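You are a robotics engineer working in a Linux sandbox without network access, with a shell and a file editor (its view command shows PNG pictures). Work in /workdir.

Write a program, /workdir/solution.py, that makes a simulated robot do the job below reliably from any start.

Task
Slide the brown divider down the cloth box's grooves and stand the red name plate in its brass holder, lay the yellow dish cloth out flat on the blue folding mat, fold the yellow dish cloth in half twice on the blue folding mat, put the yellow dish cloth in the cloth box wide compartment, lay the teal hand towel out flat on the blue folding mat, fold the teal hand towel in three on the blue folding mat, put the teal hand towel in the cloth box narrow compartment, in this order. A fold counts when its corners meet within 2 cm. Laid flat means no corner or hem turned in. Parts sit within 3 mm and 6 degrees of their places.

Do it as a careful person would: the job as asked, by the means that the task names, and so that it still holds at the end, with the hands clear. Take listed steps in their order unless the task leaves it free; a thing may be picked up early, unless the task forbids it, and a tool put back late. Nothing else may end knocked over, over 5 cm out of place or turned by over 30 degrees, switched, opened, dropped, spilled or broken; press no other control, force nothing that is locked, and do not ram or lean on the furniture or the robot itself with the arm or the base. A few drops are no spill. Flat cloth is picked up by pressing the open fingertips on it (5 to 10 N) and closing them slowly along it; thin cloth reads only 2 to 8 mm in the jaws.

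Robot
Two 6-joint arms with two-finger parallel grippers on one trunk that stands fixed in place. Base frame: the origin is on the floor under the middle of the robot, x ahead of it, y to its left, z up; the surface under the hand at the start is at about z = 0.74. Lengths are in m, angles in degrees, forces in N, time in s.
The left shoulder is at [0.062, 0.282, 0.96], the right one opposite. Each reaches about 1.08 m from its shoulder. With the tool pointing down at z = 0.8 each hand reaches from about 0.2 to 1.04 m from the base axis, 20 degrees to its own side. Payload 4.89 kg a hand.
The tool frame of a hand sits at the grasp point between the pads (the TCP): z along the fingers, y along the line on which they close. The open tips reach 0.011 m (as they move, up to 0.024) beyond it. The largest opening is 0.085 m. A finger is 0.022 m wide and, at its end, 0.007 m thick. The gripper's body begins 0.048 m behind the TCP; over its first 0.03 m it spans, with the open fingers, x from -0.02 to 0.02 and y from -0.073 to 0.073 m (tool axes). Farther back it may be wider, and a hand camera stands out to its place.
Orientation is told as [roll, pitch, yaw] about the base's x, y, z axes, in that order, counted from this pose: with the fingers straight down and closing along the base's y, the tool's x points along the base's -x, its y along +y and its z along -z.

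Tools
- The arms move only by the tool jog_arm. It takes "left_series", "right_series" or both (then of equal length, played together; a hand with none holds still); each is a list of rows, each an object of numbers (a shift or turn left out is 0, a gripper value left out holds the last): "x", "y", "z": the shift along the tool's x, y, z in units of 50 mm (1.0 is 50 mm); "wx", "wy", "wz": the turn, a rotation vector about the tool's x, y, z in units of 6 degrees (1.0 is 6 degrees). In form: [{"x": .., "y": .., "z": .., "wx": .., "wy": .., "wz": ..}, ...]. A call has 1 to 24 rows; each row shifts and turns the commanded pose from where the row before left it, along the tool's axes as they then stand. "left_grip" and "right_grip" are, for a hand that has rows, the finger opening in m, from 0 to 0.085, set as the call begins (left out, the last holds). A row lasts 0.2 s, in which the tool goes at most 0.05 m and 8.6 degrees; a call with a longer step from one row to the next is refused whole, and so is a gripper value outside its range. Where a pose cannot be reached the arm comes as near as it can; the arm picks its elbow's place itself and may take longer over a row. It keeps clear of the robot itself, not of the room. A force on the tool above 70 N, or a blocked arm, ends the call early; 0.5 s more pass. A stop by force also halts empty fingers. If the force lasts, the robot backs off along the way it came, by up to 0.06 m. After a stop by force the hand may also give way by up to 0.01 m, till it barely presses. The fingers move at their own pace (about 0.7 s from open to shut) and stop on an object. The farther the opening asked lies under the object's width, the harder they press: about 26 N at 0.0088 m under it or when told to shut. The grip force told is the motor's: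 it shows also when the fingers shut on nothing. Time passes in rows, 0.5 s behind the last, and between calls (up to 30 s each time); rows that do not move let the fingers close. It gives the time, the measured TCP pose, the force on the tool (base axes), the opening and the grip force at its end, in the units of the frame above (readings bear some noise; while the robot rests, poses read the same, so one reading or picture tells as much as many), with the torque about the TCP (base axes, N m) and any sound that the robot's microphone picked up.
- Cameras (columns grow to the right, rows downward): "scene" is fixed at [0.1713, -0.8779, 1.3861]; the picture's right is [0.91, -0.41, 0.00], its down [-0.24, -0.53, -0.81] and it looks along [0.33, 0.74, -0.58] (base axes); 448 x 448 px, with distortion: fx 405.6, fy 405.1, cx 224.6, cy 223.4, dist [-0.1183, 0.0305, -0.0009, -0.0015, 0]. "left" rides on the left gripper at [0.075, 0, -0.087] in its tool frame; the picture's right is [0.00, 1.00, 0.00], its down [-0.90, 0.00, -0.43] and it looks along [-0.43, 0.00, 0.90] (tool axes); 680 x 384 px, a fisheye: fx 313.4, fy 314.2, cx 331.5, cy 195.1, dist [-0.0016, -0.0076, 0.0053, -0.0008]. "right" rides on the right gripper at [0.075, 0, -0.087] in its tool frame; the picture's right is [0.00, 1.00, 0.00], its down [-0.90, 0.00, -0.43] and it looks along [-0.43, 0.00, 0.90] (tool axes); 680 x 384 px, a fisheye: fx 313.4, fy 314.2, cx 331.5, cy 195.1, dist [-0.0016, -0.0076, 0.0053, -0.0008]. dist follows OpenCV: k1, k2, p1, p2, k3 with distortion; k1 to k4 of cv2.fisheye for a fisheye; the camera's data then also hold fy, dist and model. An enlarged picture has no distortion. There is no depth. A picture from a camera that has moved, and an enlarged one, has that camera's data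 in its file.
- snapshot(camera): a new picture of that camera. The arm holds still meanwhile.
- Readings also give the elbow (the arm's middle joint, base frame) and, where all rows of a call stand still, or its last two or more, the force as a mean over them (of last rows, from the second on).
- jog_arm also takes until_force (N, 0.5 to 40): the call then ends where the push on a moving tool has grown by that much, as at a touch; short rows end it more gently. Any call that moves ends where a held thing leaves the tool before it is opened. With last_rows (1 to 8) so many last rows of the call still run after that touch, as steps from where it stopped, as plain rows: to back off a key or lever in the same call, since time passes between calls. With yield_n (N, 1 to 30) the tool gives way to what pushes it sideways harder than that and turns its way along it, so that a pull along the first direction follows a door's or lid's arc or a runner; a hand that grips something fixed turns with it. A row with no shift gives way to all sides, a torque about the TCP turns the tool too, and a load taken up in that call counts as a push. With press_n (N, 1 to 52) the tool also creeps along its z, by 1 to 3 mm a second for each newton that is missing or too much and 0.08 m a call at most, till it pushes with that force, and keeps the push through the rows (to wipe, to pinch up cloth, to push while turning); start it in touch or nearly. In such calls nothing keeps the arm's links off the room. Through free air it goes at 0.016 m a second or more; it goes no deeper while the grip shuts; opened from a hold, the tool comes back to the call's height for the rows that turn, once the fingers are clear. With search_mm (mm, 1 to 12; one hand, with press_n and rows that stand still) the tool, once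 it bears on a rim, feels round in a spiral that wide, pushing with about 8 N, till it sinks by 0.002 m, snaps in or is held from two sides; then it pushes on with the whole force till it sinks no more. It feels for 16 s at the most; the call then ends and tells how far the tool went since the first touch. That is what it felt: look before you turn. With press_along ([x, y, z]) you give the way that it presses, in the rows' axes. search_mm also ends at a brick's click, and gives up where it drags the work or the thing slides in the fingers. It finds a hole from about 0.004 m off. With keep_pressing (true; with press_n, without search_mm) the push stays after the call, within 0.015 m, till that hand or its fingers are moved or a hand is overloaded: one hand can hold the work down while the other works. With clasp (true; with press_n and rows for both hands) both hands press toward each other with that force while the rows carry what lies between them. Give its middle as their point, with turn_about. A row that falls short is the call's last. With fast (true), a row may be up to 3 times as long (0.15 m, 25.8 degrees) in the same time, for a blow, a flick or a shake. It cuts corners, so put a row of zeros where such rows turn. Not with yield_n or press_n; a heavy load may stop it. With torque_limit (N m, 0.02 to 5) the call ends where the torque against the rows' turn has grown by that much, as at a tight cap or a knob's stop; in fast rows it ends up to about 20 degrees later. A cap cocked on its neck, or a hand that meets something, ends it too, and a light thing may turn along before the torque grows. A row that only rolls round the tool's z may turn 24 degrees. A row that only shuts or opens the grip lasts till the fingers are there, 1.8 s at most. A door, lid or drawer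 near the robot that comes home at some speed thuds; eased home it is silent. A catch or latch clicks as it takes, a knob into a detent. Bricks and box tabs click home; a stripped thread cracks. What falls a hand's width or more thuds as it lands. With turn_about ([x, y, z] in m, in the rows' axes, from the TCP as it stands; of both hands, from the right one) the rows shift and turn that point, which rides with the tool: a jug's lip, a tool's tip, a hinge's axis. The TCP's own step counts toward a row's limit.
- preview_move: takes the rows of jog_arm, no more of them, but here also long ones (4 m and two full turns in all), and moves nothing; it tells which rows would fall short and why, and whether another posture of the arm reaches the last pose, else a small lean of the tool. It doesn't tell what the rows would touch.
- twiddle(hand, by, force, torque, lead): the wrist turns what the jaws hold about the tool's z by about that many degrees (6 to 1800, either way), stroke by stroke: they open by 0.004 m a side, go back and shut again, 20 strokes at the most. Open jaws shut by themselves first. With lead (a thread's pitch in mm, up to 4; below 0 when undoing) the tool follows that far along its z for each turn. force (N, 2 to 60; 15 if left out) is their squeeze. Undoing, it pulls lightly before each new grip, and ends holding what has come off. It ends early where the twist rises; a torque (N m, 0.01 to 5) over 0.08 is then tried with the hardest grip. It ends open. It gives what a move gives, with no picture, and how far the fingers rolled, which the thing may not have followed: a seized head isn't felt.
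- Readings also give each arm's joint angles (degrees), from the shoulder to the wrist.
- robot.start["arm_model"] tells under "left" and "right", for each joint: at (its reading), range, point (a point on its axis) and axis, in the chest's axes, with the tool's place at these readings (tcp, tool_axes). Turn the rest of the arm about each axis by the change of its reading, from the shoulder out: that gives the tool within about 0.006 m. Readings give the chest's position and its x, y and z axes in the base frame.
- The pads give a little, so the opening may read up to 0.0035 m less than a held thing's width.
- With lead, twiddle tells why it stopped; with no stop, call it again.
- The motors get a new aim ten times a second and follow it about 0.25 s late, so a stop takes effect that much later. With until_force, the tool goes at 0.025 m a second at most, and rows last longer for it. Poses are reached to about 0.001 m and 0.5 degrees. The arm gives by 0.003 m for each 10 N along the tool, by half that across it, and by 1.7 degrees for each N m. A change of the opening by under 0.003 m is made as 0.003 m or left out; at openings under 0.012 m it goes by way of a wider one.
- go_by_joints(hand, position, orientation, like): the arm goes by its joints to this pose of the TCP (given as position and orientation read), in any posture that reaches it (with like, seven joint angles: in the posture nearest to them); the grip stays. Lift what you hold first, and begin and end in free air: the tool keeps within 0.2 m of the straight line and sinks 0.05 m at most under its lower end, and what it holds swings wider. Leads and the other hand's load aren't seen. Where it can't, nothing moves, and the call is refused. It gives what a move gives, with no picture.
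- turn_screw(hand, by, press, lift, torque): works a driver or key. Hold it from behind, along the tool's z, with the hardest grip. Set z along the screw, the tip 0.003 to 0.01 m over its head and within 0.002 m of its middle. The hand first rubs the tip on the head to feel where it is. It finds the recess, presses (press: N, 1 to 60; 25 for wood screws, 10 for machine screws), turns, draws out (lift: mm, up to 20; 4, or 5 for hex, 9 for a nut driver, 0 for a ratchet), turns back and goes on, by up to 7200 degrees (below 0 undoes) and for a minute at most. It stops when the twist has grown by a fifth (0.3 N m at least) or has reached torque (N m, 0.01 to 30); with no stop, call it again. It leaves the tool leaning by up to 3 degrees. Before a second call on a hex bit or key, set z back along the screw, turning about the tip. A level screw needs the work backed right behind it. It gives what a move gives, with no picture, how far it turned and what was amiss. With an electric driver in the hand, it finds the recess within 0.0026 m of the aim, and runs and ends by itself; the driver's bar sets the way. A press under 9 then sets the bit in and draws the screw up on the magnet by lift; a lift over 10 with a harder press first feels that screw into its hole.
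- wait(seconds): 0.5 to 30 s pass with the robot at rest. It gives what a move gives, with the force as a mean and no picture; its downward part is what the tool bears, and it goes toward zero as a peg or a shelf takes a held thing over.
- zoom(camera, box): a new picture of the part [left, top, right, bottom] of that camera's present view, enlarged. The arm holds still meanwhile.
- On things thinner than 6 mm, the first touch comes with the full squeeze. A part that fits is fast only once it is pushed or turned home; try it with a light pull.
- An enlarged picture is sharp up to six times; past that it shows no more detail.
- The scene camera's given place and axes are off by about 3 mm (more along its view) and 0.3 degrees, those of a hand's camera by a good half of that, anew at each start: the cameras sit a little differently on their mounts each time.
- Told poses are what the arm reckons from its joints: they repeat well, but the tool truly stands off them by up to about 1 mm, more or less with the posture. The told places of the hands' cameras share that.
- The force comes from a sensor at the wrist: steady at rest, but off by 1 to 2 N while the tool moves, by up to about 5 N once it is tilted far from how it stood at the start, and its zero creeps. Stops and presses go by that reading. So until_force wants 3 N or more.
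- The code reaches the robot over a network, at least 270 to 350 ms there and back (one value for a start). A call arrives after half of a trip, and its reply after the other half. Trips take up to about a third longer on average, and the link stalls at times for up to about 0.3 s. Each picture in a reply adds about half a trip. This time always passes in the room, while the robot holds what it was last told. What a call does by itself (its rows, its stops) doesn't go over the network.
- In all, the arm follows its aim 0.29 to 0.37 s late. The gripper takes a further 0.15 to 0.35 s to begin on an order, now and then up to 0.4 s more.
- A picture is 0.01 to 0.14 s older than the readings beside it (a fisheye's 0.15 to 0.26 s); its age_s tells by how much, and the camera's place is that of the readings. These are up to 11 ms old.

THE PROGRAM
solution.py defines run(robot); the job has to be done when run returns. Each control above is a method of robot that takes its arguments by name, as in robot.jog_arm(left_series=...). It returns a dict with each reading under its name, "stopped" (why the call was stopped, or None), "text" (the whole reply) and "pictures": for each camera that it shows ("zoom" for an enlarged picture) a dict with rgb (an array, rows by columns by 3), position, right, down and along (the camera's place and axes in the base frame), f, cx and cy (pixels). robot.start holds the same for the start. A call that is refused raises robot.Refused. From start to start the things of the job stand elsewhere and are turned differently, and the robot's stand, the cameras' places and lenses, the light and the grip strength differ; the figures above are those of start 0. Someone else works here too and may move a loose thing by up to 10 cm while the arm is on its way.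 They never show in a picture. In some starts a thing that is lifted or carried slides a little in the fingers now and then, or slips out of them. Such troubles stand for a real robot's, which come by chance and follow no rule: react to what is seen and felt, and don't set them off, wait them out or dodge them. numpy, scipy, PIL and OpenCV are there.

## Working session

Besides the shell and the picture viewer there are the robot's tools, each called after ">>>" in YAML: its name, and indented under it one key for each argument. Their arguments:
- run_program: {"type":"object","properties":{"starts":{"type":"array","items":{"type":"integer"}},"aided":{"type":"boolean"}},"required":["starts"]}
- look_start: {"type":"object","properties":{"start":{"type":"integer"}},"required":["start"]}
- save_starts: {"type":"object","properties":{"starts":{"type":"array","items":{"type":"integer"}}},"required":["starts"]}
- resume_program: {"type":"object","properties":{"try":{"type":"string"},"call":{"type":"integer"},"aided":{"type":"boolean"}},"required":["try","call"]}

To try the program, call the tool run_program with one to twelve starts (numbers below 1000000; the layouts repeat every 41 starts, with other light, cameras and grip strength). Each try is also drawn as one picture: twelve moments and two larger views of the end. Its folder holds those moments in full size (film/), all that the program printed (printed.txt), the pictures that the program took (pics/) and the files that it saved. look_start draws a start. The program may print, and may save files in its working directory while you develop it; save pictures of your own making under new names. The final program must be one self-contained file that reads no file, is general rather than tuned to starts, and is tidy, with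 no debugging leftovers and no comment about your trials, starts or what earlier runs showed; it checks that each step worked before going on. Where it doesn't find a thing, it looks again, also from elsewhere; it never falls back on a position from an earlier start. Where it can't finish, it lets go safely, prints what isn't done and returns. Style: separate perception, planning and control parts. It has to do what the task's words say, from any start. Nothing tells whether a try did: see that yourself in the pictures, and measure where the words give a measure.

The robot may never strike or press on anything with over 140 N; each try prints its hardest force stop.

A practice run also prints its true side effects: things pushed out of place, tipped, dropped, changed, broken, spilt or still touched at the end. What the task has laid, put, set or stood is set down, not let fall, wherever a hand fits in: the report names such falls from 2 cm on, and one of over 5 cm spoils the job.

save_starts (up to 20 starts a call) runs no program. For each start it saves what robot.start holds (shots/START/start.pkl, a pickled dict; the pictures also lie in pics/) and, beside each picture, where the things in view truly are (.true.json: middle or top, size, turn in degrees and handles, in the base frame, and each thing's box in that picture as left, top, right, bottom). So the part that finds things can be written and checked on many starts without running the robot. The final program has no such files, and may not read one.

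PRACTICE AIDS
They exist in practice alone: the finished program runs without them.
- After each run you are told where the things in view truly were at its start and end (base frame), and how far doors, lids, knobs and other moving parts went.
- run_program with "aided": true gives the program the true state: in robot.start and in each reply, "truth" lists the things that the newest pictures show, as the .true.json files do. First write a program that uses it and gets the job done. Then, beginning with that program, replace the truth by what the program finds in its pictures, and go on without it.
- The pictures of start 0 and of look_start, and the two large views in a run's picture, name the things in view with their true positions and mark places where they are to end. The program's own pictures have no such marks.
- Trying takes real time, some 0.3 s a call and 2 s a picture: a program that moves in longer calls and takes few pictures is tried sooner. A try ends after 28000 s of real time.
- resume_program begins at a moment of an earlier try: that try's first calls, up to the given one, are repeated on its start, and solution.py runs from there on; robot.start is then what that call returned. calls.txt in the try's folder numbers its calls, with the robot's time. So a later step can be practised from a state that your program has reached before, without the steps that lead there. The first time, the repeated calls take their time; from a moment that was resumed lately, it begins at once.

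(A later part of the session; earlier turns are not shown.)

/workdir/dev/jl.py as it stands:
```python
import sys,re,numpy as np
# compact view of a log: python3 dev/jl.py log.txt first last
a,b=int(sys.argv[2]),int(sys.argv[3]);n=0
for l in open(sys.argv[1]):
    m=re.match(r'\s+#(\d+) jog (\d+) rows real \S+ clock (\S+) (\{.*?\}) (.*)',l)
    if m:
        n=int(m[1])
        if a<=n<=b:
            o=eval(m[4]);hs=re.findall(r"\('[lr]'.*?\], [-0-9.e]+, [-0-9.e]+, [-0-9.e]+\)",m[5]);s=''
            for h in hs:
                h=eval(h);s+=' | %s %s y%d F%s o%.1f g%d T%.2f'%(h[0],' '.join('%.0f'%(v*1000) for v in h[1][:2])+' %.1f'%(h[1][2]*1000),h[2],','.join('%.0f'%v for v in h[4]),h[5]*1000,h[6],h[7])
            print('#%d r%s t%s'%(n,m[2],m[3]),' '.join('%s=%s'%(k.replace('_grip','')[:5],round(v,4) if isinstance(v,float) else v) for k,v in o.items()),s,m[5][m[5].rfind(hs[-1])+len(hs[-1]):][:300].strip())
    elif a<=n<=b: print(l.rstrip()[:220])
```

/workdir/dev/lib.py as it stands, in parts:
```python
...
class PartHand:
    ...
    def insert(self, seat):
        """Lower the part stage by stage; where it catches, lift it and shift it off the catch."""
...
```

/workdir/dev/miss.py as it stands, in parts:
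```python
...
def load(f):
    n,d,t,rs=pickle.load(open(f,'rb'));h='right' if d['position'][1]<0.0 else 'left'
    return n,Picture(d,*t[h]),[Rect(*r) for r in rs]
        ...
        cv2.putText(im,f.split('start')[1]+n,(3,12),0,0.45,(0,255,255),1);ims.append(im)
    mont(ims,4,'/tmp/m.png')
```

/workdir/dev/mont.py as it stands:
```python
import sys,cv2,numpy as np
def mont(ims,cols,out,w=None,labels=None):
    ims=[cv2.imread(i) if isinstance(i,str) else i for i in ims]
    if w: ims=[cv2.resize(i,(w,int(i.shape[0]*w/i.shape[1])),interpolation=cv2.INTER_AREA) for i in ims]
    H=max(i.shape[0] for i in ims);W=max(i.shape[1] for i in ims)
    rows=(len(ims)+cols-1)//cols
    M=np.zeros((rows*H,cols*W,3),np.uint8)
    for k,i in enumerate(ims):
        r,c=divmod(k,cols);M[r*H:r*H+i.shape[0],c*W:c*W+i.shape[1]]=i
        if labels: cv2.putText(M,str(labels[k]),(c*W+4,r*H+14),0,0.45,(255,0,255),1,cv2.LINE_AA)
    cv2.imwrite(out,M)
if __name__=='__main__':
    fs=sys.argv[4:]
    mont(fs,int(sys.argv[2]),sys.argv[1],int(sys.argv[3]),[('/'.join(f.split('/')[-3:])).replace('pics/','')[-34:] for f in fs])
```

>>> run_program:
  starts: [24,34,19,20,21,23,25,26,27,28,29,17]
  aided: true

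```text
start 24: the program ran to its end; ended at 110 s after 71 calls; force stops 1, the hardest at 70 N; side effects: none; picture: runs/033_start24/film.png
truly, at the start (base frame, m): brown divider middle [0.75, -0.094, 0.768], turned -95.0 degrees; red name plate middle [0.81, -0.099, 0.781], turned -95.0 degrees; yellow dish cloth middle [0.442, 0.357, 0.759], its own corners [[0.421, 0.373, 0.741], [0.403, 0.305, 0.741], [0.503, 0.334, 0.741], [0.413, 0.446, 0.746]], 25% lying open; blue folding mat top [0.52, 0.02, 0.742], turned -90.0 degrees; cloth box wide compartment top [0.587, -0.33, 0.746], turned -90.0 degrees; teal hand towel middle [0.655, 0.35, 0.751], its own corners [[0.688, 0.483, 0.741], [0.744, 0.357, 0.741], [0.729, 0.238, 0.753], [0.524, 0.313, 0.744]], 52% lying open; cloth box narrow compartment top [0.433, -0.33, 0.746], turned -90.0 degrees; cloth box middle [0.535, -0.33, 0.758], turned -90.0 degrees; slotted rest middle [0.78, -0.096, 0.749], turned -95.0 degrees
truly, at the end (base frame, m): brown divider middle [0.706, -0.101, 0.744], turned -89.0 degrees; red name plate middle [0.738, -0.235, 0.775], turned -92.0 degrees; yellow dish cloth middle [0.442, 0.357, 0.759], its own corners [[0.421, 0.373, 0.741], [0.403, 0.305, 0.741], [0.503, 0.334, 0.741], [0.413, 0.446, 0.746]], 25% lying open; blue folding mat top [0.52, 0.02, 0.742], turned -90.0 degrees; cloth box wide compartment top [0.587, -0.33, 0.746], turned -90.0 degrees; teal hand towel middle [0.655, 0.35, 0.751], its own corners [[0.688, 0.483, 0.741], [0.744, 0.357, 0.741], [0.729, 0.238, 0.753], [0.524, 0.313, 0.744]], 52% lying open; cloth box narrow compartment top [0.433, -0.33, 0.746], turned -90.0 degrees; slotted rest middle [0.78, -0.096, 0.749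], turned -95.0 degrees; cloth box middle [0.535, -0.33, 0.758], turned -90.0 degrees

start 34: the program ran to its end; ended at 123 s after 73 calls; force stops 1, the hardest at 70 N; side effects: none; picture: runs/033_start34/film.png
truly, at the start (base frame, m): brown divider middle [0.789, -0.165, 0.768], turned -68.0 degrees; red name plate middle [0.844, -0.142, 0.781], turned -68.0 degrees; yellow dish cloth middle [0.437, 0.213, 0.758], its own corners [[0.397, 0.244, 0.741], [0.392, 0.15, 0.741], [0.513, 0.198, 0.741], [0.445, 0.313, 0.741]], 24% lying open; blue folding mat top [0.52, -0.08, 0.742], turned -90.0 degrees; cloth box wide compartment top [0.587, -0.43, 0.746], turned -90.0 degrees; teal hand towel middle [0.679, 0.189, 0.753], its own corners [[0.739, 0.267, 0.767], [0.749, 0.173, 0.741], [0.729, 0.063, 0.741], [0.546, 0.172, 0.741]], 48% lying open; cloth box narrow compartment top [0.433, -0.43, 0.746], turned -90.0 degrees; cloth box middle [0.535, -0.43, 0.758], turned -90.0 degrees; slotted rest middle [0.817, -0.153, 0.749], turned -68.0 degrees
truly, at the end (base frame, m): brown divider middle [0.744, -0.204, 0.762], turned -71.0 degrees; red name plate middle [0.739, -0.343, 0.775], turned -83.0 degrees; yellow dish cloth middle [0.437, 0.213, 0.758], its own corners [[0.397, 0.244, 0.741], [0.392, 0.15, 0.741], [0.513, 0.198, 0.741], [0.445, 0.313, 0.741]], 24% lying open; blue folding mat top [0.52, -0.08, 0.742], turned -90.0 degrees; cloth box wide compartment top [0.587, -0.43, 0.746], turned -90.0 degrees; teal hand towel middle [0.679, 0.189, 0.753], its own corners [[0.739, 0.267, 0.767], [0.749, 0.173, 0.741], [0.729, 0.063, 0.741], [0.546, 0.172, 0.741]], 48% lying open; cloth box narrow compartment top [0.433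, -0.43, 0.746], turned -90.0 degrees; cloth box middle [0.535, -0.43, 0.758], turned -90.0 degrees; slotted rest middle [0.817, -0.153, 0.749], turned -68.0 degrees

start 19: the program ran to its end; ended at 110 s after 67 calls; force stops 0; side effects: none; picture: runs/033_start19/film.png
truly, at the start (base frame, m): brown divider middle [0.815, -0.09, 0.768], turned -91.0 degrees; red name plate middle [0.875, -0.091, 0.781], turned -91.0 degrees; yellow dish cloth middle [0.509, 0.323, 0.761], its own corners [[0.496, 0.329, 0.741], [0.492, 0.257, 0.745], [0.576, 0.318, 0.741], [0.483, 0.413, 0.741]], 19% lying open; blue folding mat top [0.57, 0.02, 0.742], turned -90.0 degrees; cloth box wide compartment top [0.638, -0.33, 0.746], turned -90.0 degrees; teal hand towel middle [0.765, 0.322, 0.754], its own corners [[0.836, 0.384, 0.76], [0.82, 0.293, 0.741], [0.764, 0.197, 0.742], [0.678, 0.358, 0.741]], 35% lying open; cloth box narrow compartment top [0.484, -0.33, 0.746], turned -90.0 degrees; cloth box middle [0.585, -0.33, 0.758], turned -90.0 degrees; slotted rest middle [0.845, -0.091, 0.749], turned -91.0 degrees
truly, at the end (base frame, m): brown divider middle [0.759, -0.164, 0.744], turned -85.0 degrees; red name plate middle [0.756, -0.285, 0.769], turned -74.0 degrees; yellow dish cloth middle [0.509, 0.323, 0.761], its own corners [[0.496, 0.329, 0.741], [0.492, 0.257, 0.745], [0.576, 0.318, 0.741], [0.483, 0.413, 0.741]], 19% lying open; blue folding mat top [0.57, 0.02, 0.742], turned -90.0 degrees; cloth box wide compartment top [0.638, -0.33, 0.746], turned -90.0 degrees; teal hand towel middle [0.765, 0.322, 0.754], its own corners [[0.836, 0.384, 0.76], [0.82, 0.293, 0.741], [0.764, 0.197, 0.742], [0.678, 0.358, 0.741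]], 35% lying open; cloth box narrow compartment top [0.484, -0.33, 0.746], turned -90.0 degrees; cloth box middle [0.585, -0.33, 0.758], turned -90.0 degrees; slotted rest middle [0.845, -0.091, 0.749], turned -91.0 degrees

start 20: the program ran to its end; ended at 38 s after 25 calls; force stops 0; side effects: none; picture: runs/033_start20/film.png
truly, at the start (base frame, m): brown divider middle [0.917, -0.104, 0.768], turned -72.0 degrees; red name plate middle [0.974, -0.085, 0.781], turned -72.0 degrees; yellow dish cloth middle [0.633, 0.374, 0.758], its own corners [[0.606, 0.379, 0.741], [0.613, 0.308, 0.741], [0.703, 0.37, 0.741], [0.589, 0.466, 0.743]], 26% lying open; blue folding mat top [0.67, 0.02, 0.742], turned -90.0 degrees; cloth box wide compartment top [0.737, -0.33, 0.746], turned -90.0 degrees; teal hand towel middle [0.85, 0.324, 0.752], its own corners [[0.9, 0.445, 0.741], [0.919, 0.304, 0.741], [0.915, 0.216, 0.746], [0.754, 0.264, 0.741]], 44% lying open; cloth box narrow compartment top [0.583, -0.33, 0.746], turned -90.0 degrees; cloth box middle [0.685, -0.33, 0.758], turned -90.0 degrees
truly, at the end (base frame, m): brown divider middle [0.917, -0.104, 0.768], turned -72.0 degrees; red name plate middle [0.974, -0.085, 0.781], turned -72.0 degrees; yellow dish cloth middle [0.633, 0.374, 0.758], its own corners [[0.606, 0.379, 0.741], [0.613, 0.308, 0.741], [0.703, 0.37, 0.741], [0.589, 0.466, 0.743]], 26% lying open; blue folding mat top [0.67, 0.02, 0.742], turned -90.0 degrees; cloth box wide compartment top [0.737, -0.33, 0.746], turned -90.0 degrees; teal hand towel middle [0.85, 0.324, 0.752], its own corners [[0.9, 0.445, 0.741], [0.919, 0.304, 0.741], [0.915, 0.216, 0.746], [0.754, 0.264, 0.741]], 44% lying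 open; slotted rest middle [0.945, -0.095, 0.749], turned -72.0 degrees; cloth box middle [0.685, -0.33, 0.758], turned -90.0 degrees
e is out of reach")
<run_path>.StepFailed: the brown divider or its place is out of reach

start 21: the program ran to its end; ended at 109 s after 65 calls; force stops 0; side effects: none; picture: runs/033_start21/film.png
truly, at the start (base frame, m): brown divider middle [0.78, -0.033, 0.768], turned -90.0 degrees; red name plate middle [0.84, -0.033, 0.781], turned -90.0 degrees; yellow dish cloth middle [0.522, 0.34, 0.757], its own corners [[0.492, 0.355, 0.741], [0.485, 0.281, 0.741], [0.568, 0.328, 0.741], [0.506, 0.43, 0.741]], 29% lying open; blue folding mat top [0.57, -0.03, 0.742], turned -90.0 degrees; cloth box wide compartment top [0.637, -0.38, 0.746], turned -90.0 degrees; teal hand towel middle [0.748, 0.253, 0.753], its own corners [[0.824, 0.313, 0.769], [0.819, 0.217, 0.741], [0.785, 0.134, 0.758], [0.616, 0.248, 0.741]], 46% lying open; cloth box narrow compartment top [0.483, -0.38, 0.746], turned -90.0 degrees; cloth box middle [0.585, -0.38, 0.758], turned -90.0 degrees; slotted rest middle [0.81, -0.033, 0.749], turned -90.0 degrees
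truly, at the end (base frame, m): brown divider middle [0.663, -0.202, 0.793], turned -90.0 degrees; red name plate middle [0.787, -0.367, 0.743], turned -90.0 degrees; yellow dish cloth middle [0.522, 0.34, 0.757], its own corners [[0.492, 0.355, 0.741], [0.485, 0.281, 0.741], [0.568, 0.328, 0.741], [0.506, 0.43, 0.741]], 29% lying open; blue folding mat top [0.57, -0.03, 0.742], turned -90.0 degrees; cloth box wide compartment top [0.637, -0.38, 0.746], turned -90.0 degrees; teal hand towel middle [0.748, 0.253, 0.753], its own corners [[0.824, 0.313, 0.769], [0.819, 0.217, 0.741], [0.785, 0.134, 0.758], [0.616, 0.248, 0.741]], 46% lying open; cloth box narrow compartment top [0.483, -0.38, 0.746], turned -90.0 degrees; cloth box middle [0.585, -0.38, 0.758], turned -90.0 degrees; slotted rest middle [0.81, -0.033, 0.749], turned -90.0 degrees

start 23: the program ran to its end; ended at 112 s after 67 calls; force stops 0; side effects: none; picture: runs/033_start23/film.png
truly, at the start (base frame, m): brown divider middle [0.85, -0.161, 0.768], turned -82.0 degrees; red name plate middle [0.91, -0.153, 0.781], turned -82.0 degrees; yellow dish cloth middle [0.539, 0.176, 0.76], its own corners [[0.512, 0.187, 0.741], [0.521, 0.106, 0.741], [0.595, 0.177, 0.742], [0.498, 0.27, 0.741]], 25% lying open; blue folding mat top [0.62, -0.13, 0.742], turned -90.0 degrees; cloth box wide compartment top [0.687, -0.48, 0.746], turned -90.0 degrees; teal hand towel middle [0.738, 0.227, 0.753], its own corners [[0.802, 0.298, 0.767], [0.808, 0.206, 0.741], [0.782, 0.111, 0.741], [0.615, 0.209, 0.743]], 41% lying open; cloth box narrow compartment top [0.533, -0.48, 0.746], turned -90.0 degrees; cloth box middle [0.635, -0.48, 0.758], turned -90.0 degrees; slotted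 rest middle [0.88, -0.157, 0.749], turned -82.0 degrees
truly, at the end (base frame, m): brown divider middle [0.841, -0.162, 0.768], turned -91.0 degrees; red name plate middle [0.79, -0.484, 0.791], turned -90.0 degrees; yellow dish cloth middle [0.539, 0.176, 0.76], its own corners [[0.512, 0.187, 0.741], [0.521, 0.106, 0.741], [0.595, 0.177, 0.742], [0.498, 0.27, 0.741]], 25% lying open; blue folding mat top [0.62, -0.13, 0.742], turned -90.0 degrees; cloth box wide compartment top [0.687, -0.48, 0.746], turned -90.0 degrees; teal hand towel middle [0.738, 0.227, 0.753], its own corners [[0.802, 0.298, 0.767], [0.808, 0.206, 0.741], [0.782, 0.111, 0.741], [0.615, 0.209, 0.743]], 41% lying open; cloth box narrow compartment top [0.533, -0.48, 0.746], turned -90.0 degrees; cloth box middle [0.635, -0.48, 0.758], turned -90.0 degrees; slotted rest middle [0.873, -0.163, 0.749], turned -91.0 degrees
truly, parts that move: number thirty-four staff locker door turns from 0 (shut) to 92 (open) degrees: 0 at the start, 0 to 0 on the way, 0 at the end

start 25: the program ran to its end; ended at 106 s after 65 calls; force stops 0; side effects: none; picture: runs/033_start25/film.png
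truly, at the start (base frame, m): brown divider middle [0.809, 0.026, 0.768], turned -97.0 degrees; red name plate middle [0.869, 0.019, 0.781], turned -97.0 degrees; yellow dish cloth middle [0.505, 0.371, 0.759], its own corners [[0.482, 0.373, 0.741], [0.474, 0.299, 0.748], [0.578, 0.348, 0.741], [0.454, 0.449, 0.749]], 26% lying open; blue folding mat top [0.57, 0.02, 0.742], turned -90.0 degrees; cloth box wide compartment top [0.637, -0.33, 0.746], turned -90.0 degrees; teal hand towel middle [0.731, 0.295, 0.753], its own corners [[0.786, 0.416, 0.742], [0.813, 0.281, 0.741], [0.779, 0.174, 0.741], [0.624, 0.242, 0.741]], 45% lying open; cloth box narrow compartment top [0.483, -0.33, 0.746], turned -90.0 degrees; cloth box middle [0.585, -0.33, 0.758], turned -90.0 degrees; slotted rest middle [0.839, 0.022, 0.749], turned -97.0 degrees; broom cupboard door middle [0.509, 0.85, 1.015], turned to 0.0 degrees (shut 0.0, open 108.0)
truly, at the end (base frame, m): brown divider middle [0.625, -0.225, 0.792], turned -92.0 degrees; red name plate middle [0.707, -0.329, 0.767], turned -90.0 degrees; yellow dish cloth middle [0.505, 0.371, 0.759], its own corners [[0.482, 0.373, 0.741], [0.474, 0.299, 0.748], [0.578, 0.348, 0.741], [0.454, 0.449, 0.749]], 26% lying open; blue folding mat top [0.57, 0.02, 0.742], turned -90.0 degrees; cloth box wide compartment top [0.637, -0.33, 0.746], turned -90.0 degrees; teal hand towel middle [0.731, 0.295, 0.753], its own corners [[0.786, 0.416, 0.742], [0.813, 0.281, 0.741], [0.779, 0.174, 0.741], [0.624, 0.242, 0.741]], 45% lying open; cloth box narrow compartment top [0.483, -0.33, 0.746], turned -90.0 degrees; cloth box middle [0.585, -0.33, 0.758], turned -90.0 degrees
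truly, parts that move: broom cupboard door turns from 0 (shut) to 108 (open) degrees: 0 at the start, 0 to 0 on the way, 0 at the end; number thirty-four staff locker door turns from 0 (shut) to 92 (open) degrees: 0 at the start, 0 to 0 on the way, 0 at the end

start 26: the program ran to its end; ended at 110 s after 65 calls; force stops 0; side effects: none; picture: runs/033_start26/film.png
truly, at the start (base frame, m): brown divider middle [0.821, -0.051, 0.768], turned -82.0 degrees; red name plate middle [0.88, -0.043, 0.781], turned -82.0 degrees; yellow dish cloth middle [0.486, 0.346, 0.759], its own corners [[0.477, 0.357, 0.741], [0.462, 0.286, 0.742], [0.573, 0.343, 0.741], [0.492, 0.45, 0.742]], 23% lying open; blue folding mat top [0.57, 0.02, 0.742], turned -90.0 degrees; cloth box wide compartment top [0.637, -0.33, 0.746], turned -90.0 degrees; teal hand towel middle [0.728, 0.329, 0.754], its own corners [[0.78, 0.405, 0.775], [0.81, 0.331, 0.741], [0.769, 0.207, 0.741], [0.604, 0.302, 0.741]], 42% lying open; cloth box narrow compartment top [0.483, -0.33, 0.746], turned -90.0 degrees; cloth box middle [0.585, -0.33, 0.758], turned -90.0 degrees; slotted rest middle [0.851, -0.047, 0.749], turned -82.0 degrees
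truly, at the end (base frame, m): brown divider middle [0.599, -0.275, 0.787], turned -88.0 degrees; red name plate middle [0.921, -0.049, 0.753], turned -79.0 degrees; yellow dish cloth middle [0.486, 0.346, 0.759], its own corners [[0.477, 0.357, 0.741], [0.462, 0.286, 0.742], [0.573, 0.343, 0.741], [0.492, 0.45, 0.742]], 23% lying open; blue folding mat top [0.57, 0.02, 0.742], turned -90.0 degrees; teal hand towel middle [0.728, 0.329, 0.754], its own corners [[0.78, 0.405, 0.775], [0.81, 0.331, 0.741], [0.769, 0.207, 0.741], [0.604, 0.302, 0.741]], 42% lying open; cloth box narrow compartment top [0.483, -0.33, 0.746], turned -90.0 degrees; slotted rest middle [0.85, -0.047, 0.749], turned -82.0 degrees; cloth box middle [0.585, -0.33, 0.758], turned -90.0 degrees

start 27: the program ran to its end; ended at 101 s after 65 calls; force stops 0; side effects: none; picture: runs/033_start27/film.png
truly, at the start (base frame, m): brown divider middle [0.894, -0.041, 0.768], turned -92.0 degrees; red name plate middle [0.954, -0.042, 0.781], turned -92.0 degrees; yellow dish cloth middle [0.584, 0.319, 0.762], its own corners [[0.562, 0.331, 0.741], [0.564, 0.252, 0.744], [0.629, 0.295, 0.741], [0.612, 0.422, 0.741]], 27% lying open; blue folding mat top [0.67, 0.02, 0.742], turned -90.0 degrees; cloth box wide compartment top [0.737, -0.33, 0.746], turned -90.0 degrees; teal hand towel middle [0.819, 0.32, 0.752], its own corners [[0.779, 0.449, 0.741], [0.893, 0.361, 0.741], [0.919, 0.236, 0.744], [0.721, 0.257, 0.742]], 47% lying open; cloth box narrow compartment top [0.583, -0.33, 0.746], turned -90.0 degrees; cloth box middle [0.685, -0.33, 0.758], turned -90.0 degrees
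truly, at the end (base frame, m): brown divider middle [0.671, -0.303, 0.785], turned -90.0 degrees; red name plate middle [0.939, -0.023, 0.776], turned 80.0 degrees; yellow dish cloth middle [0.584, 0.319, 0.762], its own corners [[0.562, 0.331, 0.741], [0.564, 0.252, 0.744], [0.629, 0.295, 0.741], [0.612, 0.422, 0.741]], 27% lying open; blue folding mat top [0.67, 0.02, 0.742], turned -90.0 degrees; cloth box wide compartment top [0.737, -0.33, 0.746], turned -90.0 degrees; teal hand towel middle [0.819, 0.32, 0.752], its own corners [[0.779, 0.449, 0.741], [0.893, 0.361, 0.741], [0.919, 0.236, 0.744], [0.721, 0.257, 0.742]], 47% lying open; cloth box narrow compartment top [0.583, -0.33, 0.746], turned -90.0 degrees; slotted rest middle [0.924, -0.041, 0.749], turned -92.0 degrees; cloth box middle [0.685, -0.33, 0.758], turned -90.0 degrees
truly, parts that move: number thirty-four staff locker door turns from 0 (shut) to 92 (open) degrees: 0 at the start, 0 to 0 on the way, 0 at the end

start 28: the program ran to its end; ended at 106 s after 65 calls; force stops 0; side effects: none; picture: runs/033_start28/film.png
truly, at the start (base frame, m): brown divider middle [0.782, -0.088, 0.768], turned -88.0 degrees; red name plate middle [0.842, -0.086, 0.781], turned -88.0 degrees; yellow dish cloth middle [0.509, 0.263, 0.759], its own corners [[0.481, 0.275, 0.741], [0.483, 0.207, 0.741], [0.567, 0.256, 0.741], [0.488, 0.359, 0.742]], 26% lying open; blue folding mat top [0.57, -0.08, 0.742], turned -90.0 degrees; cloth box wide compartment top [0.637, -0.43, 0.746], turned -90.0 degrees; teal hand towel middle [0.772, 0.262, 0.754], its own corners [[0.804, 0.348, 0.751], [0.835, 0.285, 0.741], [0.866, 0.173, 0.749], [0.69, 0.193, 0.741]], 36% lying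 open; cloth box narrow compartment top [0.483, -0.43, 0.746], turned -90.0 degrees; cloth box middle [0.585, -0.43, 0.758], turned -90.0 degrees; slotted rest middle [0.812, -0.087, 0.749], turned -88.0 degrees
truly, at the end (base frame, m): brown divider middle [0.556, -0.417, 0.784], turned -90.0 degrees; red name plate middle [0.812, -0.19, 0.775], turned -88.0 degrees; yellow dish cloth middle [0.509, 0.263, 0.759], its own corners [[0.481, 0.275, 0.741], [0.483, 0.207, 0.741], [0.567, 0.256, 0.741], [0.488, 0.359, 0.742]], 26% lying open; blue folding mat top [0.57, -0.08, 0.742], turned -90.0 degrees; cloth box wide compartment top [0.637, -0.43, 0.746], turned -90.0 degrees; teal hand towel middle [0.772, 0.262, 0.754], its own corners [[0.804, 0.348, 0.751], [0.835, 0.285, 0.741], [0.866, 0.173, 0.749], [0.69, 0.193, 0.741]], 36% lying open; cloth box narrow compartment top [0.483, -0.43, 0.746], turned -90.0 degrees; slotted rest middle [0.812, -0.087, 0.749], turned -88.0 degrees; cloth box middle [0.585, -0.43, 0.758], turned -90.0 degrees
truly, parts that move: number thirty-four staff locker door turns from 0 (shut) to 92 (open) degrees: 0 at the start, 0 to 0 on the way, 0 at the end

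start 29: the program ran to its end; ended at 107 s after 65 calls; force stops 0; side effects: none; picture: runs/033_start29/film.png
truly, at the start (base frame, m): brown divider middle [0.92, -0.174, 0.768], turned -92.0 degrees; red name plate middle [0.98, -0.176, 0.781], turned -92.0 degrees; yellow dish cloth middle [0.619, 0.261, 0.758], its own corners [[0.595, 0.263, 0.741], [0.632, 0.193, 0.747], [0.673, 0.268, 0.741], [0.565, 0.354, 0.741]], 27% lying open; blue folding mat top [0.67, -0.08, 0.742], turned -90.0 degrees; cloth box wide compartment top [0.737, -0.43, 0.746], turned -90.0 degrees; teal hand towel middle [0.892, 0.209, 0.753], its own corners [[0.865, 0.342, 0.741], [0.963, 0.23, 0.741], [0.965, 0.098, 0.742], [0.789, 0.176, 0.742]], 44% lying open; cloth box narrow compartment top [0.583, -0.43, 0.746], turned -90.0 degrees; cloth box middle [0.685, -0.43, 0.758], turned -90.0 degrees
truly, at the end (base frame, m): brown divider middle [0.649, -0.425, 0.798], turned -90.0 degrees; red name plate middle [0.962, -0.279, 0.743], turned -91.0 degrees; yellow dish cloth middle [0.619, 0.261, 0.758], its own corners [[0.595, 0.263, 0.741], [0.632, 0.193, 0.747], [0.673, 0.268, 0.741], [0.565, 0.354, 0.741]], 27% lying open; blue folding mat top [0.67, -0.08, 0.742], turned -90.0 degrees; cloth box wide compartment top [0.737, -0.43, 0.746], turned -90.0 degrees; teal hand towel middle [0.892, 0.209, 0.753], its own corners [[0.865, 0.342, 0.741], [0.963, 0.23, 0.741], [0.965, 0.098, 0.742], [0.789, 0.176, 0.742]], 44% lying open; cloth box narrow compartment top [0.583, -0.43, 0.746], turned -90.0 degrees; slotted rest middle [0.95, -0.175, 0.749], turned -92.0 degrees; cloth box middle [0.685, -0.43, 0.758], turned -90.0 degrees
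truly, parts that move: number thirty-four staff locker door turns from 0 (shut) to 92 (open) degrees: 0 at the start, 0 to 0 on the way, 0 at the end

start 17: the program ran to its end; ended at 110 s after 65 calls; force stops 0; side effects: none; picture: runs/033_start17/film.png
truly, at the start (base frame, m): brown divider middle [0.89, -0.248, 0.768], turned -91.0 degrees; red name plate middle [0.95, -0.248, 0.781], turned -91.0 degrees; yellow dish cloth middle [0.609, 0.177, 0.758], its own corners [[0.587, 0.185, 0.741], [0.597, 0.119, 0.741], [0.644, 0.171, 0.741], [0.604, 0.275, 0.742]], 25% lying open; blue folding mat top [0.67, -0.13, 0.742], turned -90.0 degrees; cloth box wide compartment top [0.737, -0.48, 0.746], turned -90.0 degrees; teal hand towel middle [0.86, 0.166, 0.755], its own corners [[0.894, 0.255, 0.765], [0.931, 0.177, 0.741], [0.938, 0.064, 0.741], [0.764, 0.152, 0.741]], 38% lying open; cloth box narrow compartment top [0.583, -0.48, 0.746], turned -90.0 degrees; cloth box middle [0.685, -0.48, 0.758], turned -90.0 degrees
truly, at the end (base frame, m): brown divider middle [0.645, -0.48, 0.768], turned -90.0 degrees; red name plate middle [0.896, -0.364, 0.775], turned -91.0 degrees; yellow dish cloth middle [0.609, 0.177, 0.758], its own corners [[0.587, 0.185, 0.741], [0.597, 0.119, 0.741], [0.644, 0.171, 0.741], [0.604, 0.275, 0.742]], 25% lying open; blue folding mat top [0.67, -0.13, 0.742], turned -90.0 degrees; cloth box wide compartment top [0.737, -0.48, 0.746], turned -90.0 degrees; teal hand towel middle [0.86, 0.166, 0.755], its own corners [[0.894, 0.255, 0.765], [0.931, 0.177, 0.741], [0.938, 0.064, 0.741], [0.764, 0.152, 0.741]], 38% lying open; cloth box narrow compartment top [0.583, -0.48, 0.746], turned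 -90.0 degrees; slotted rest middle [0.92, -0.248, 0.749], turned -91.0 degrees; cloth box middle [0.685, -0.48, 0.758], turned -90.0 degrees
truly, parts that move: number thirty-four staff locker door turns from 0 (shut) to 92 (open) degrees: 0 at the start, 0 to 0 on the way, 0 at the end
```

```bash
cd /workdir; for s in 24 34; do python3 dev/jl.py runs/033_start$s/log.txt 0 125 | grep -B3 -A3 -E "stopped" | cut -c1-420; done; grep -h "SET" runs/033_start*/log.txt | sed "s/.*'name': //; s/'size.*'yaw/yaw/; s/'box.*}//" | cut -c1-140 | awk 'NR%1==0' | head -0; for d in runs/033_start*; do echo $d $(grep -c "left the tool" $d/log.txt) $(grep "SET" $d/log.txt | sed "s/.*'tilt'://; s/'box.*}//; s/'foot_top_z'://" | tr '\n' '|'); done
python3 - <<'E'
import sys,pickle,glob;sys.path.insert(0,'dev')
from lib import *
from mont import mont
ims=[]
for f in sorted(glob.glob('runs/033_*/parts.pkl')):
    o=pickle.load(open(f,'rb'))
    for k,(n,t,pics,c) in enumerate(o['sets']):
        if k in(1,3):
            im=np.asarray(pics[2]['rgb']).astype(np.float32);im=np.clip(im*(215/np.percentile(im,99)),0,255).astype(np.uint8)[:,:,::-1]
            s=min(300/im.shape[1],200/im.shape[0]);im=cv2.resize(im,None,fx=s,fy=s,interpolation=cv2.INTER_AREA);b=np.zeros((200,300,3),np.uint8);b[:im.shape[0],:im.shape[1]]=im
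            cv2.putText(b,f.split('start')[1][:2]+' '+str(np.asarray(pics[2]['rgb']).shape),(3,12),0,0.45,(0,255,0),1);ims.append(b)
for f in sorted(glob.glob('runs/033_*/shot*.jpg')): ims.append(cv2.resize(cv2.imread(f),(300,200)))
mont(ims,6,'/tmp/m.png')
E
```

```text
#49 r3 t76.3   | l 323 317 1000.6 y0 F-0,0,0 o26.0 g0 T0.00 | r 826 -231 927.1 y0 F0,0,-1 o26.0 g0 T0.00 
#51 r3 t79.2   | l 325 318 999.5 y0 F-1,0,1 o26.0 g0 T-0.09 | r 767 -125 951.6 y0 F-0,-1,-1 o26.0 g0 T0.07 
SET red name plate {'name': 'red name plate', 'centre': [0.81, -0.099, 0.781], 'size': [0.06, 0.006, 0.07], 'yaw': -95.0, 'tilt': 0, 'foot_top_z': [0.746, 0.816]} 52
#53 r5 t81.7   | l 324 318 999.8 y0 F-0,0,0 o26.0 g0 T-0.04 | r 891 -100 856.6 y0 F-2,1,0 o26.0 g0 T-0.13 stopped in row 5 (right hand): the force on the tool passed its limit at 70 N (the readings are from after the stop); the commanded pose is now the measured one ['stops so far: 1, the hardest at 70 N']
#55 r3 t84.4 left=0.08 right=0.08  | l 325 318 999.6 y0 F-0,0,-0 o80.4 g0 T-0.07 | r 809 -99 830.3 y-4 F-1,-0,-0 o80.4 g0 T0.00 ['stops so far: 1, the hardest at 70 N']
#56 r12 t87.7 until=5.0  | r 811 -100 786.0 y-5 F-0,0,0 o80.4 g0 T-0.02 ['stops so far: 1, the hardest at 70 N']
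#57 r1 t89.2 right=0.045  | r 811 -100 786.3 y-5 F-0,0,1 o60.0 g31 T-0.01 ['stops so far: 1, the hardest at 70 N']
#51 r3 t87.9   | l 314 220 1000.0 y0 F-0,-0,1 o25.6 g0 T0.03 | r 852 -276 929.1 y0 F0,0,0 o25.9 g0 T0.01 
#53 r3 t90.2   | l 314 220 999.9 y0 F0,-1,-0 o25.6 g0 T0.10 | r 793 -167 956.2 y0 F2,-1,0 o25.9 g0 T0.10 
SET red name plate {'name': 'red name plate', 'centre': [0.844, -0.142, 0.781], 'size': [0.06, 0.006, 0.07], 'yaw': -68.0, 'tilt': 0, 'foot_top_z': [0.746, 0.816]} 54
#55 r5 t92.8   | l 313 221 1000.7 y0 F-1,0,1 o25.6 g0 T-0.09 | r 906 -146 871.9 y0 F-0,0,2 o25.9 g0 T-0.05 stopped in row 5 (right hand): the force on the tool passed its limit at 70 N (the readings are from after the stop); the commanded pose is now the measured one ['stops so far: 1, the hardest at 70 N']
#57 r5 t96.3 left=0.08 right=0.08  | l 314 220 999.2 y0 F-0,0,1 o80.3 g0 T-0.01 | r 843 -143 830.4 y22 F0,-0,-0 o80.0 g0 T0.02 ['stops so far: 1, the hardest at 70 N']
#58 r12 t99.6 until=5.0  | r 844 -143 787.0 y22 F0,-0,1 o80.0 g0 T0.04 ['stops so far: 1, the hardest at 70 N']
#59 r1 t101.2 right=0.045  | r 844 -142 787.1 y22 F0,-0,1 o60.2 g30 T0.09 ['stops so far: 1, the hardest at 70 N']
runs/033_start17 0 0, [0.746, 0.791]} 25| 0, [0.746, 0.791]} 42| 0, [0.746, 0.816]} 48| 0, [0.74, 0.81]} 65|
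runs/033_start19 0 0, [0.746, 0.791]} 27| 92, [0.74, 0.749]} 44| 0, [0.746, 0.816]} 50| 54, [0.746, 0.792]} 67|
runs/033_start20 0 0, [0.746, 0.791]} 25|
runs/033_start21 0 0, [0.746, 0.791]} 25| 12, [0.742, 0.844]} 42| 0, [0.746, 0.816]} 48| 90, [0.74, 0.746]} 65|
runs/033_start23 1 0, [0.746, 0.791]} 25| 0, [0.746, 0.791]} 44| 0, [0.746, 0.816]} 50| 30, [0.745, 0.836]} 67|
runs/033_start24 0 0, [0.746, 0.791]} 29| 87, [0.74, 0.749]} 46| 0, [0.746, 0.816]} 52| 0, [0.74, 0.81]} 71|
runs/033_start25 0 0, [0.746, 0.791]} 25| 10, [0.746, 0.839]} 42| 0, [0.746, 0.816]} 48| 122, [0.746, 0.788]} 65|
runs/033_start26 0 0, [0.746, 0.791]} 25| 8, [0.746, 0.828]} 42| 0, [0.746, 0.816]} 48| 106, [0.74, 0.766]} 65|
runs/033_start27 0 0, [0.746, 0.791]} 25| 7, [0.746, 0.824]} 42| 0, [0.746, 0.816]} 48| 90, [0.746, 0.806]} 65|
runs/033_start28 0 0, [0.746, 0.791]} 25| 6, [0.746, 0.822]} 42| 0, [0.746, 0.816]} 48| 0, [0.74, 0.81]} 65|
runs/033_start29 0 0, [0.746, 0.791]} 25| 0, [0.776, 0.821]} 42| 0, [0.746, 0.816]} 48| 90, [0.74, 0.746]} 65|
runs/033_start34 0 0, [0.746, 0.791]} 31| 0, [0.74, 0.785]} 48| 0, [0.746, 0.816]} 54| 0, [0.74, 0.81]} 73|
```

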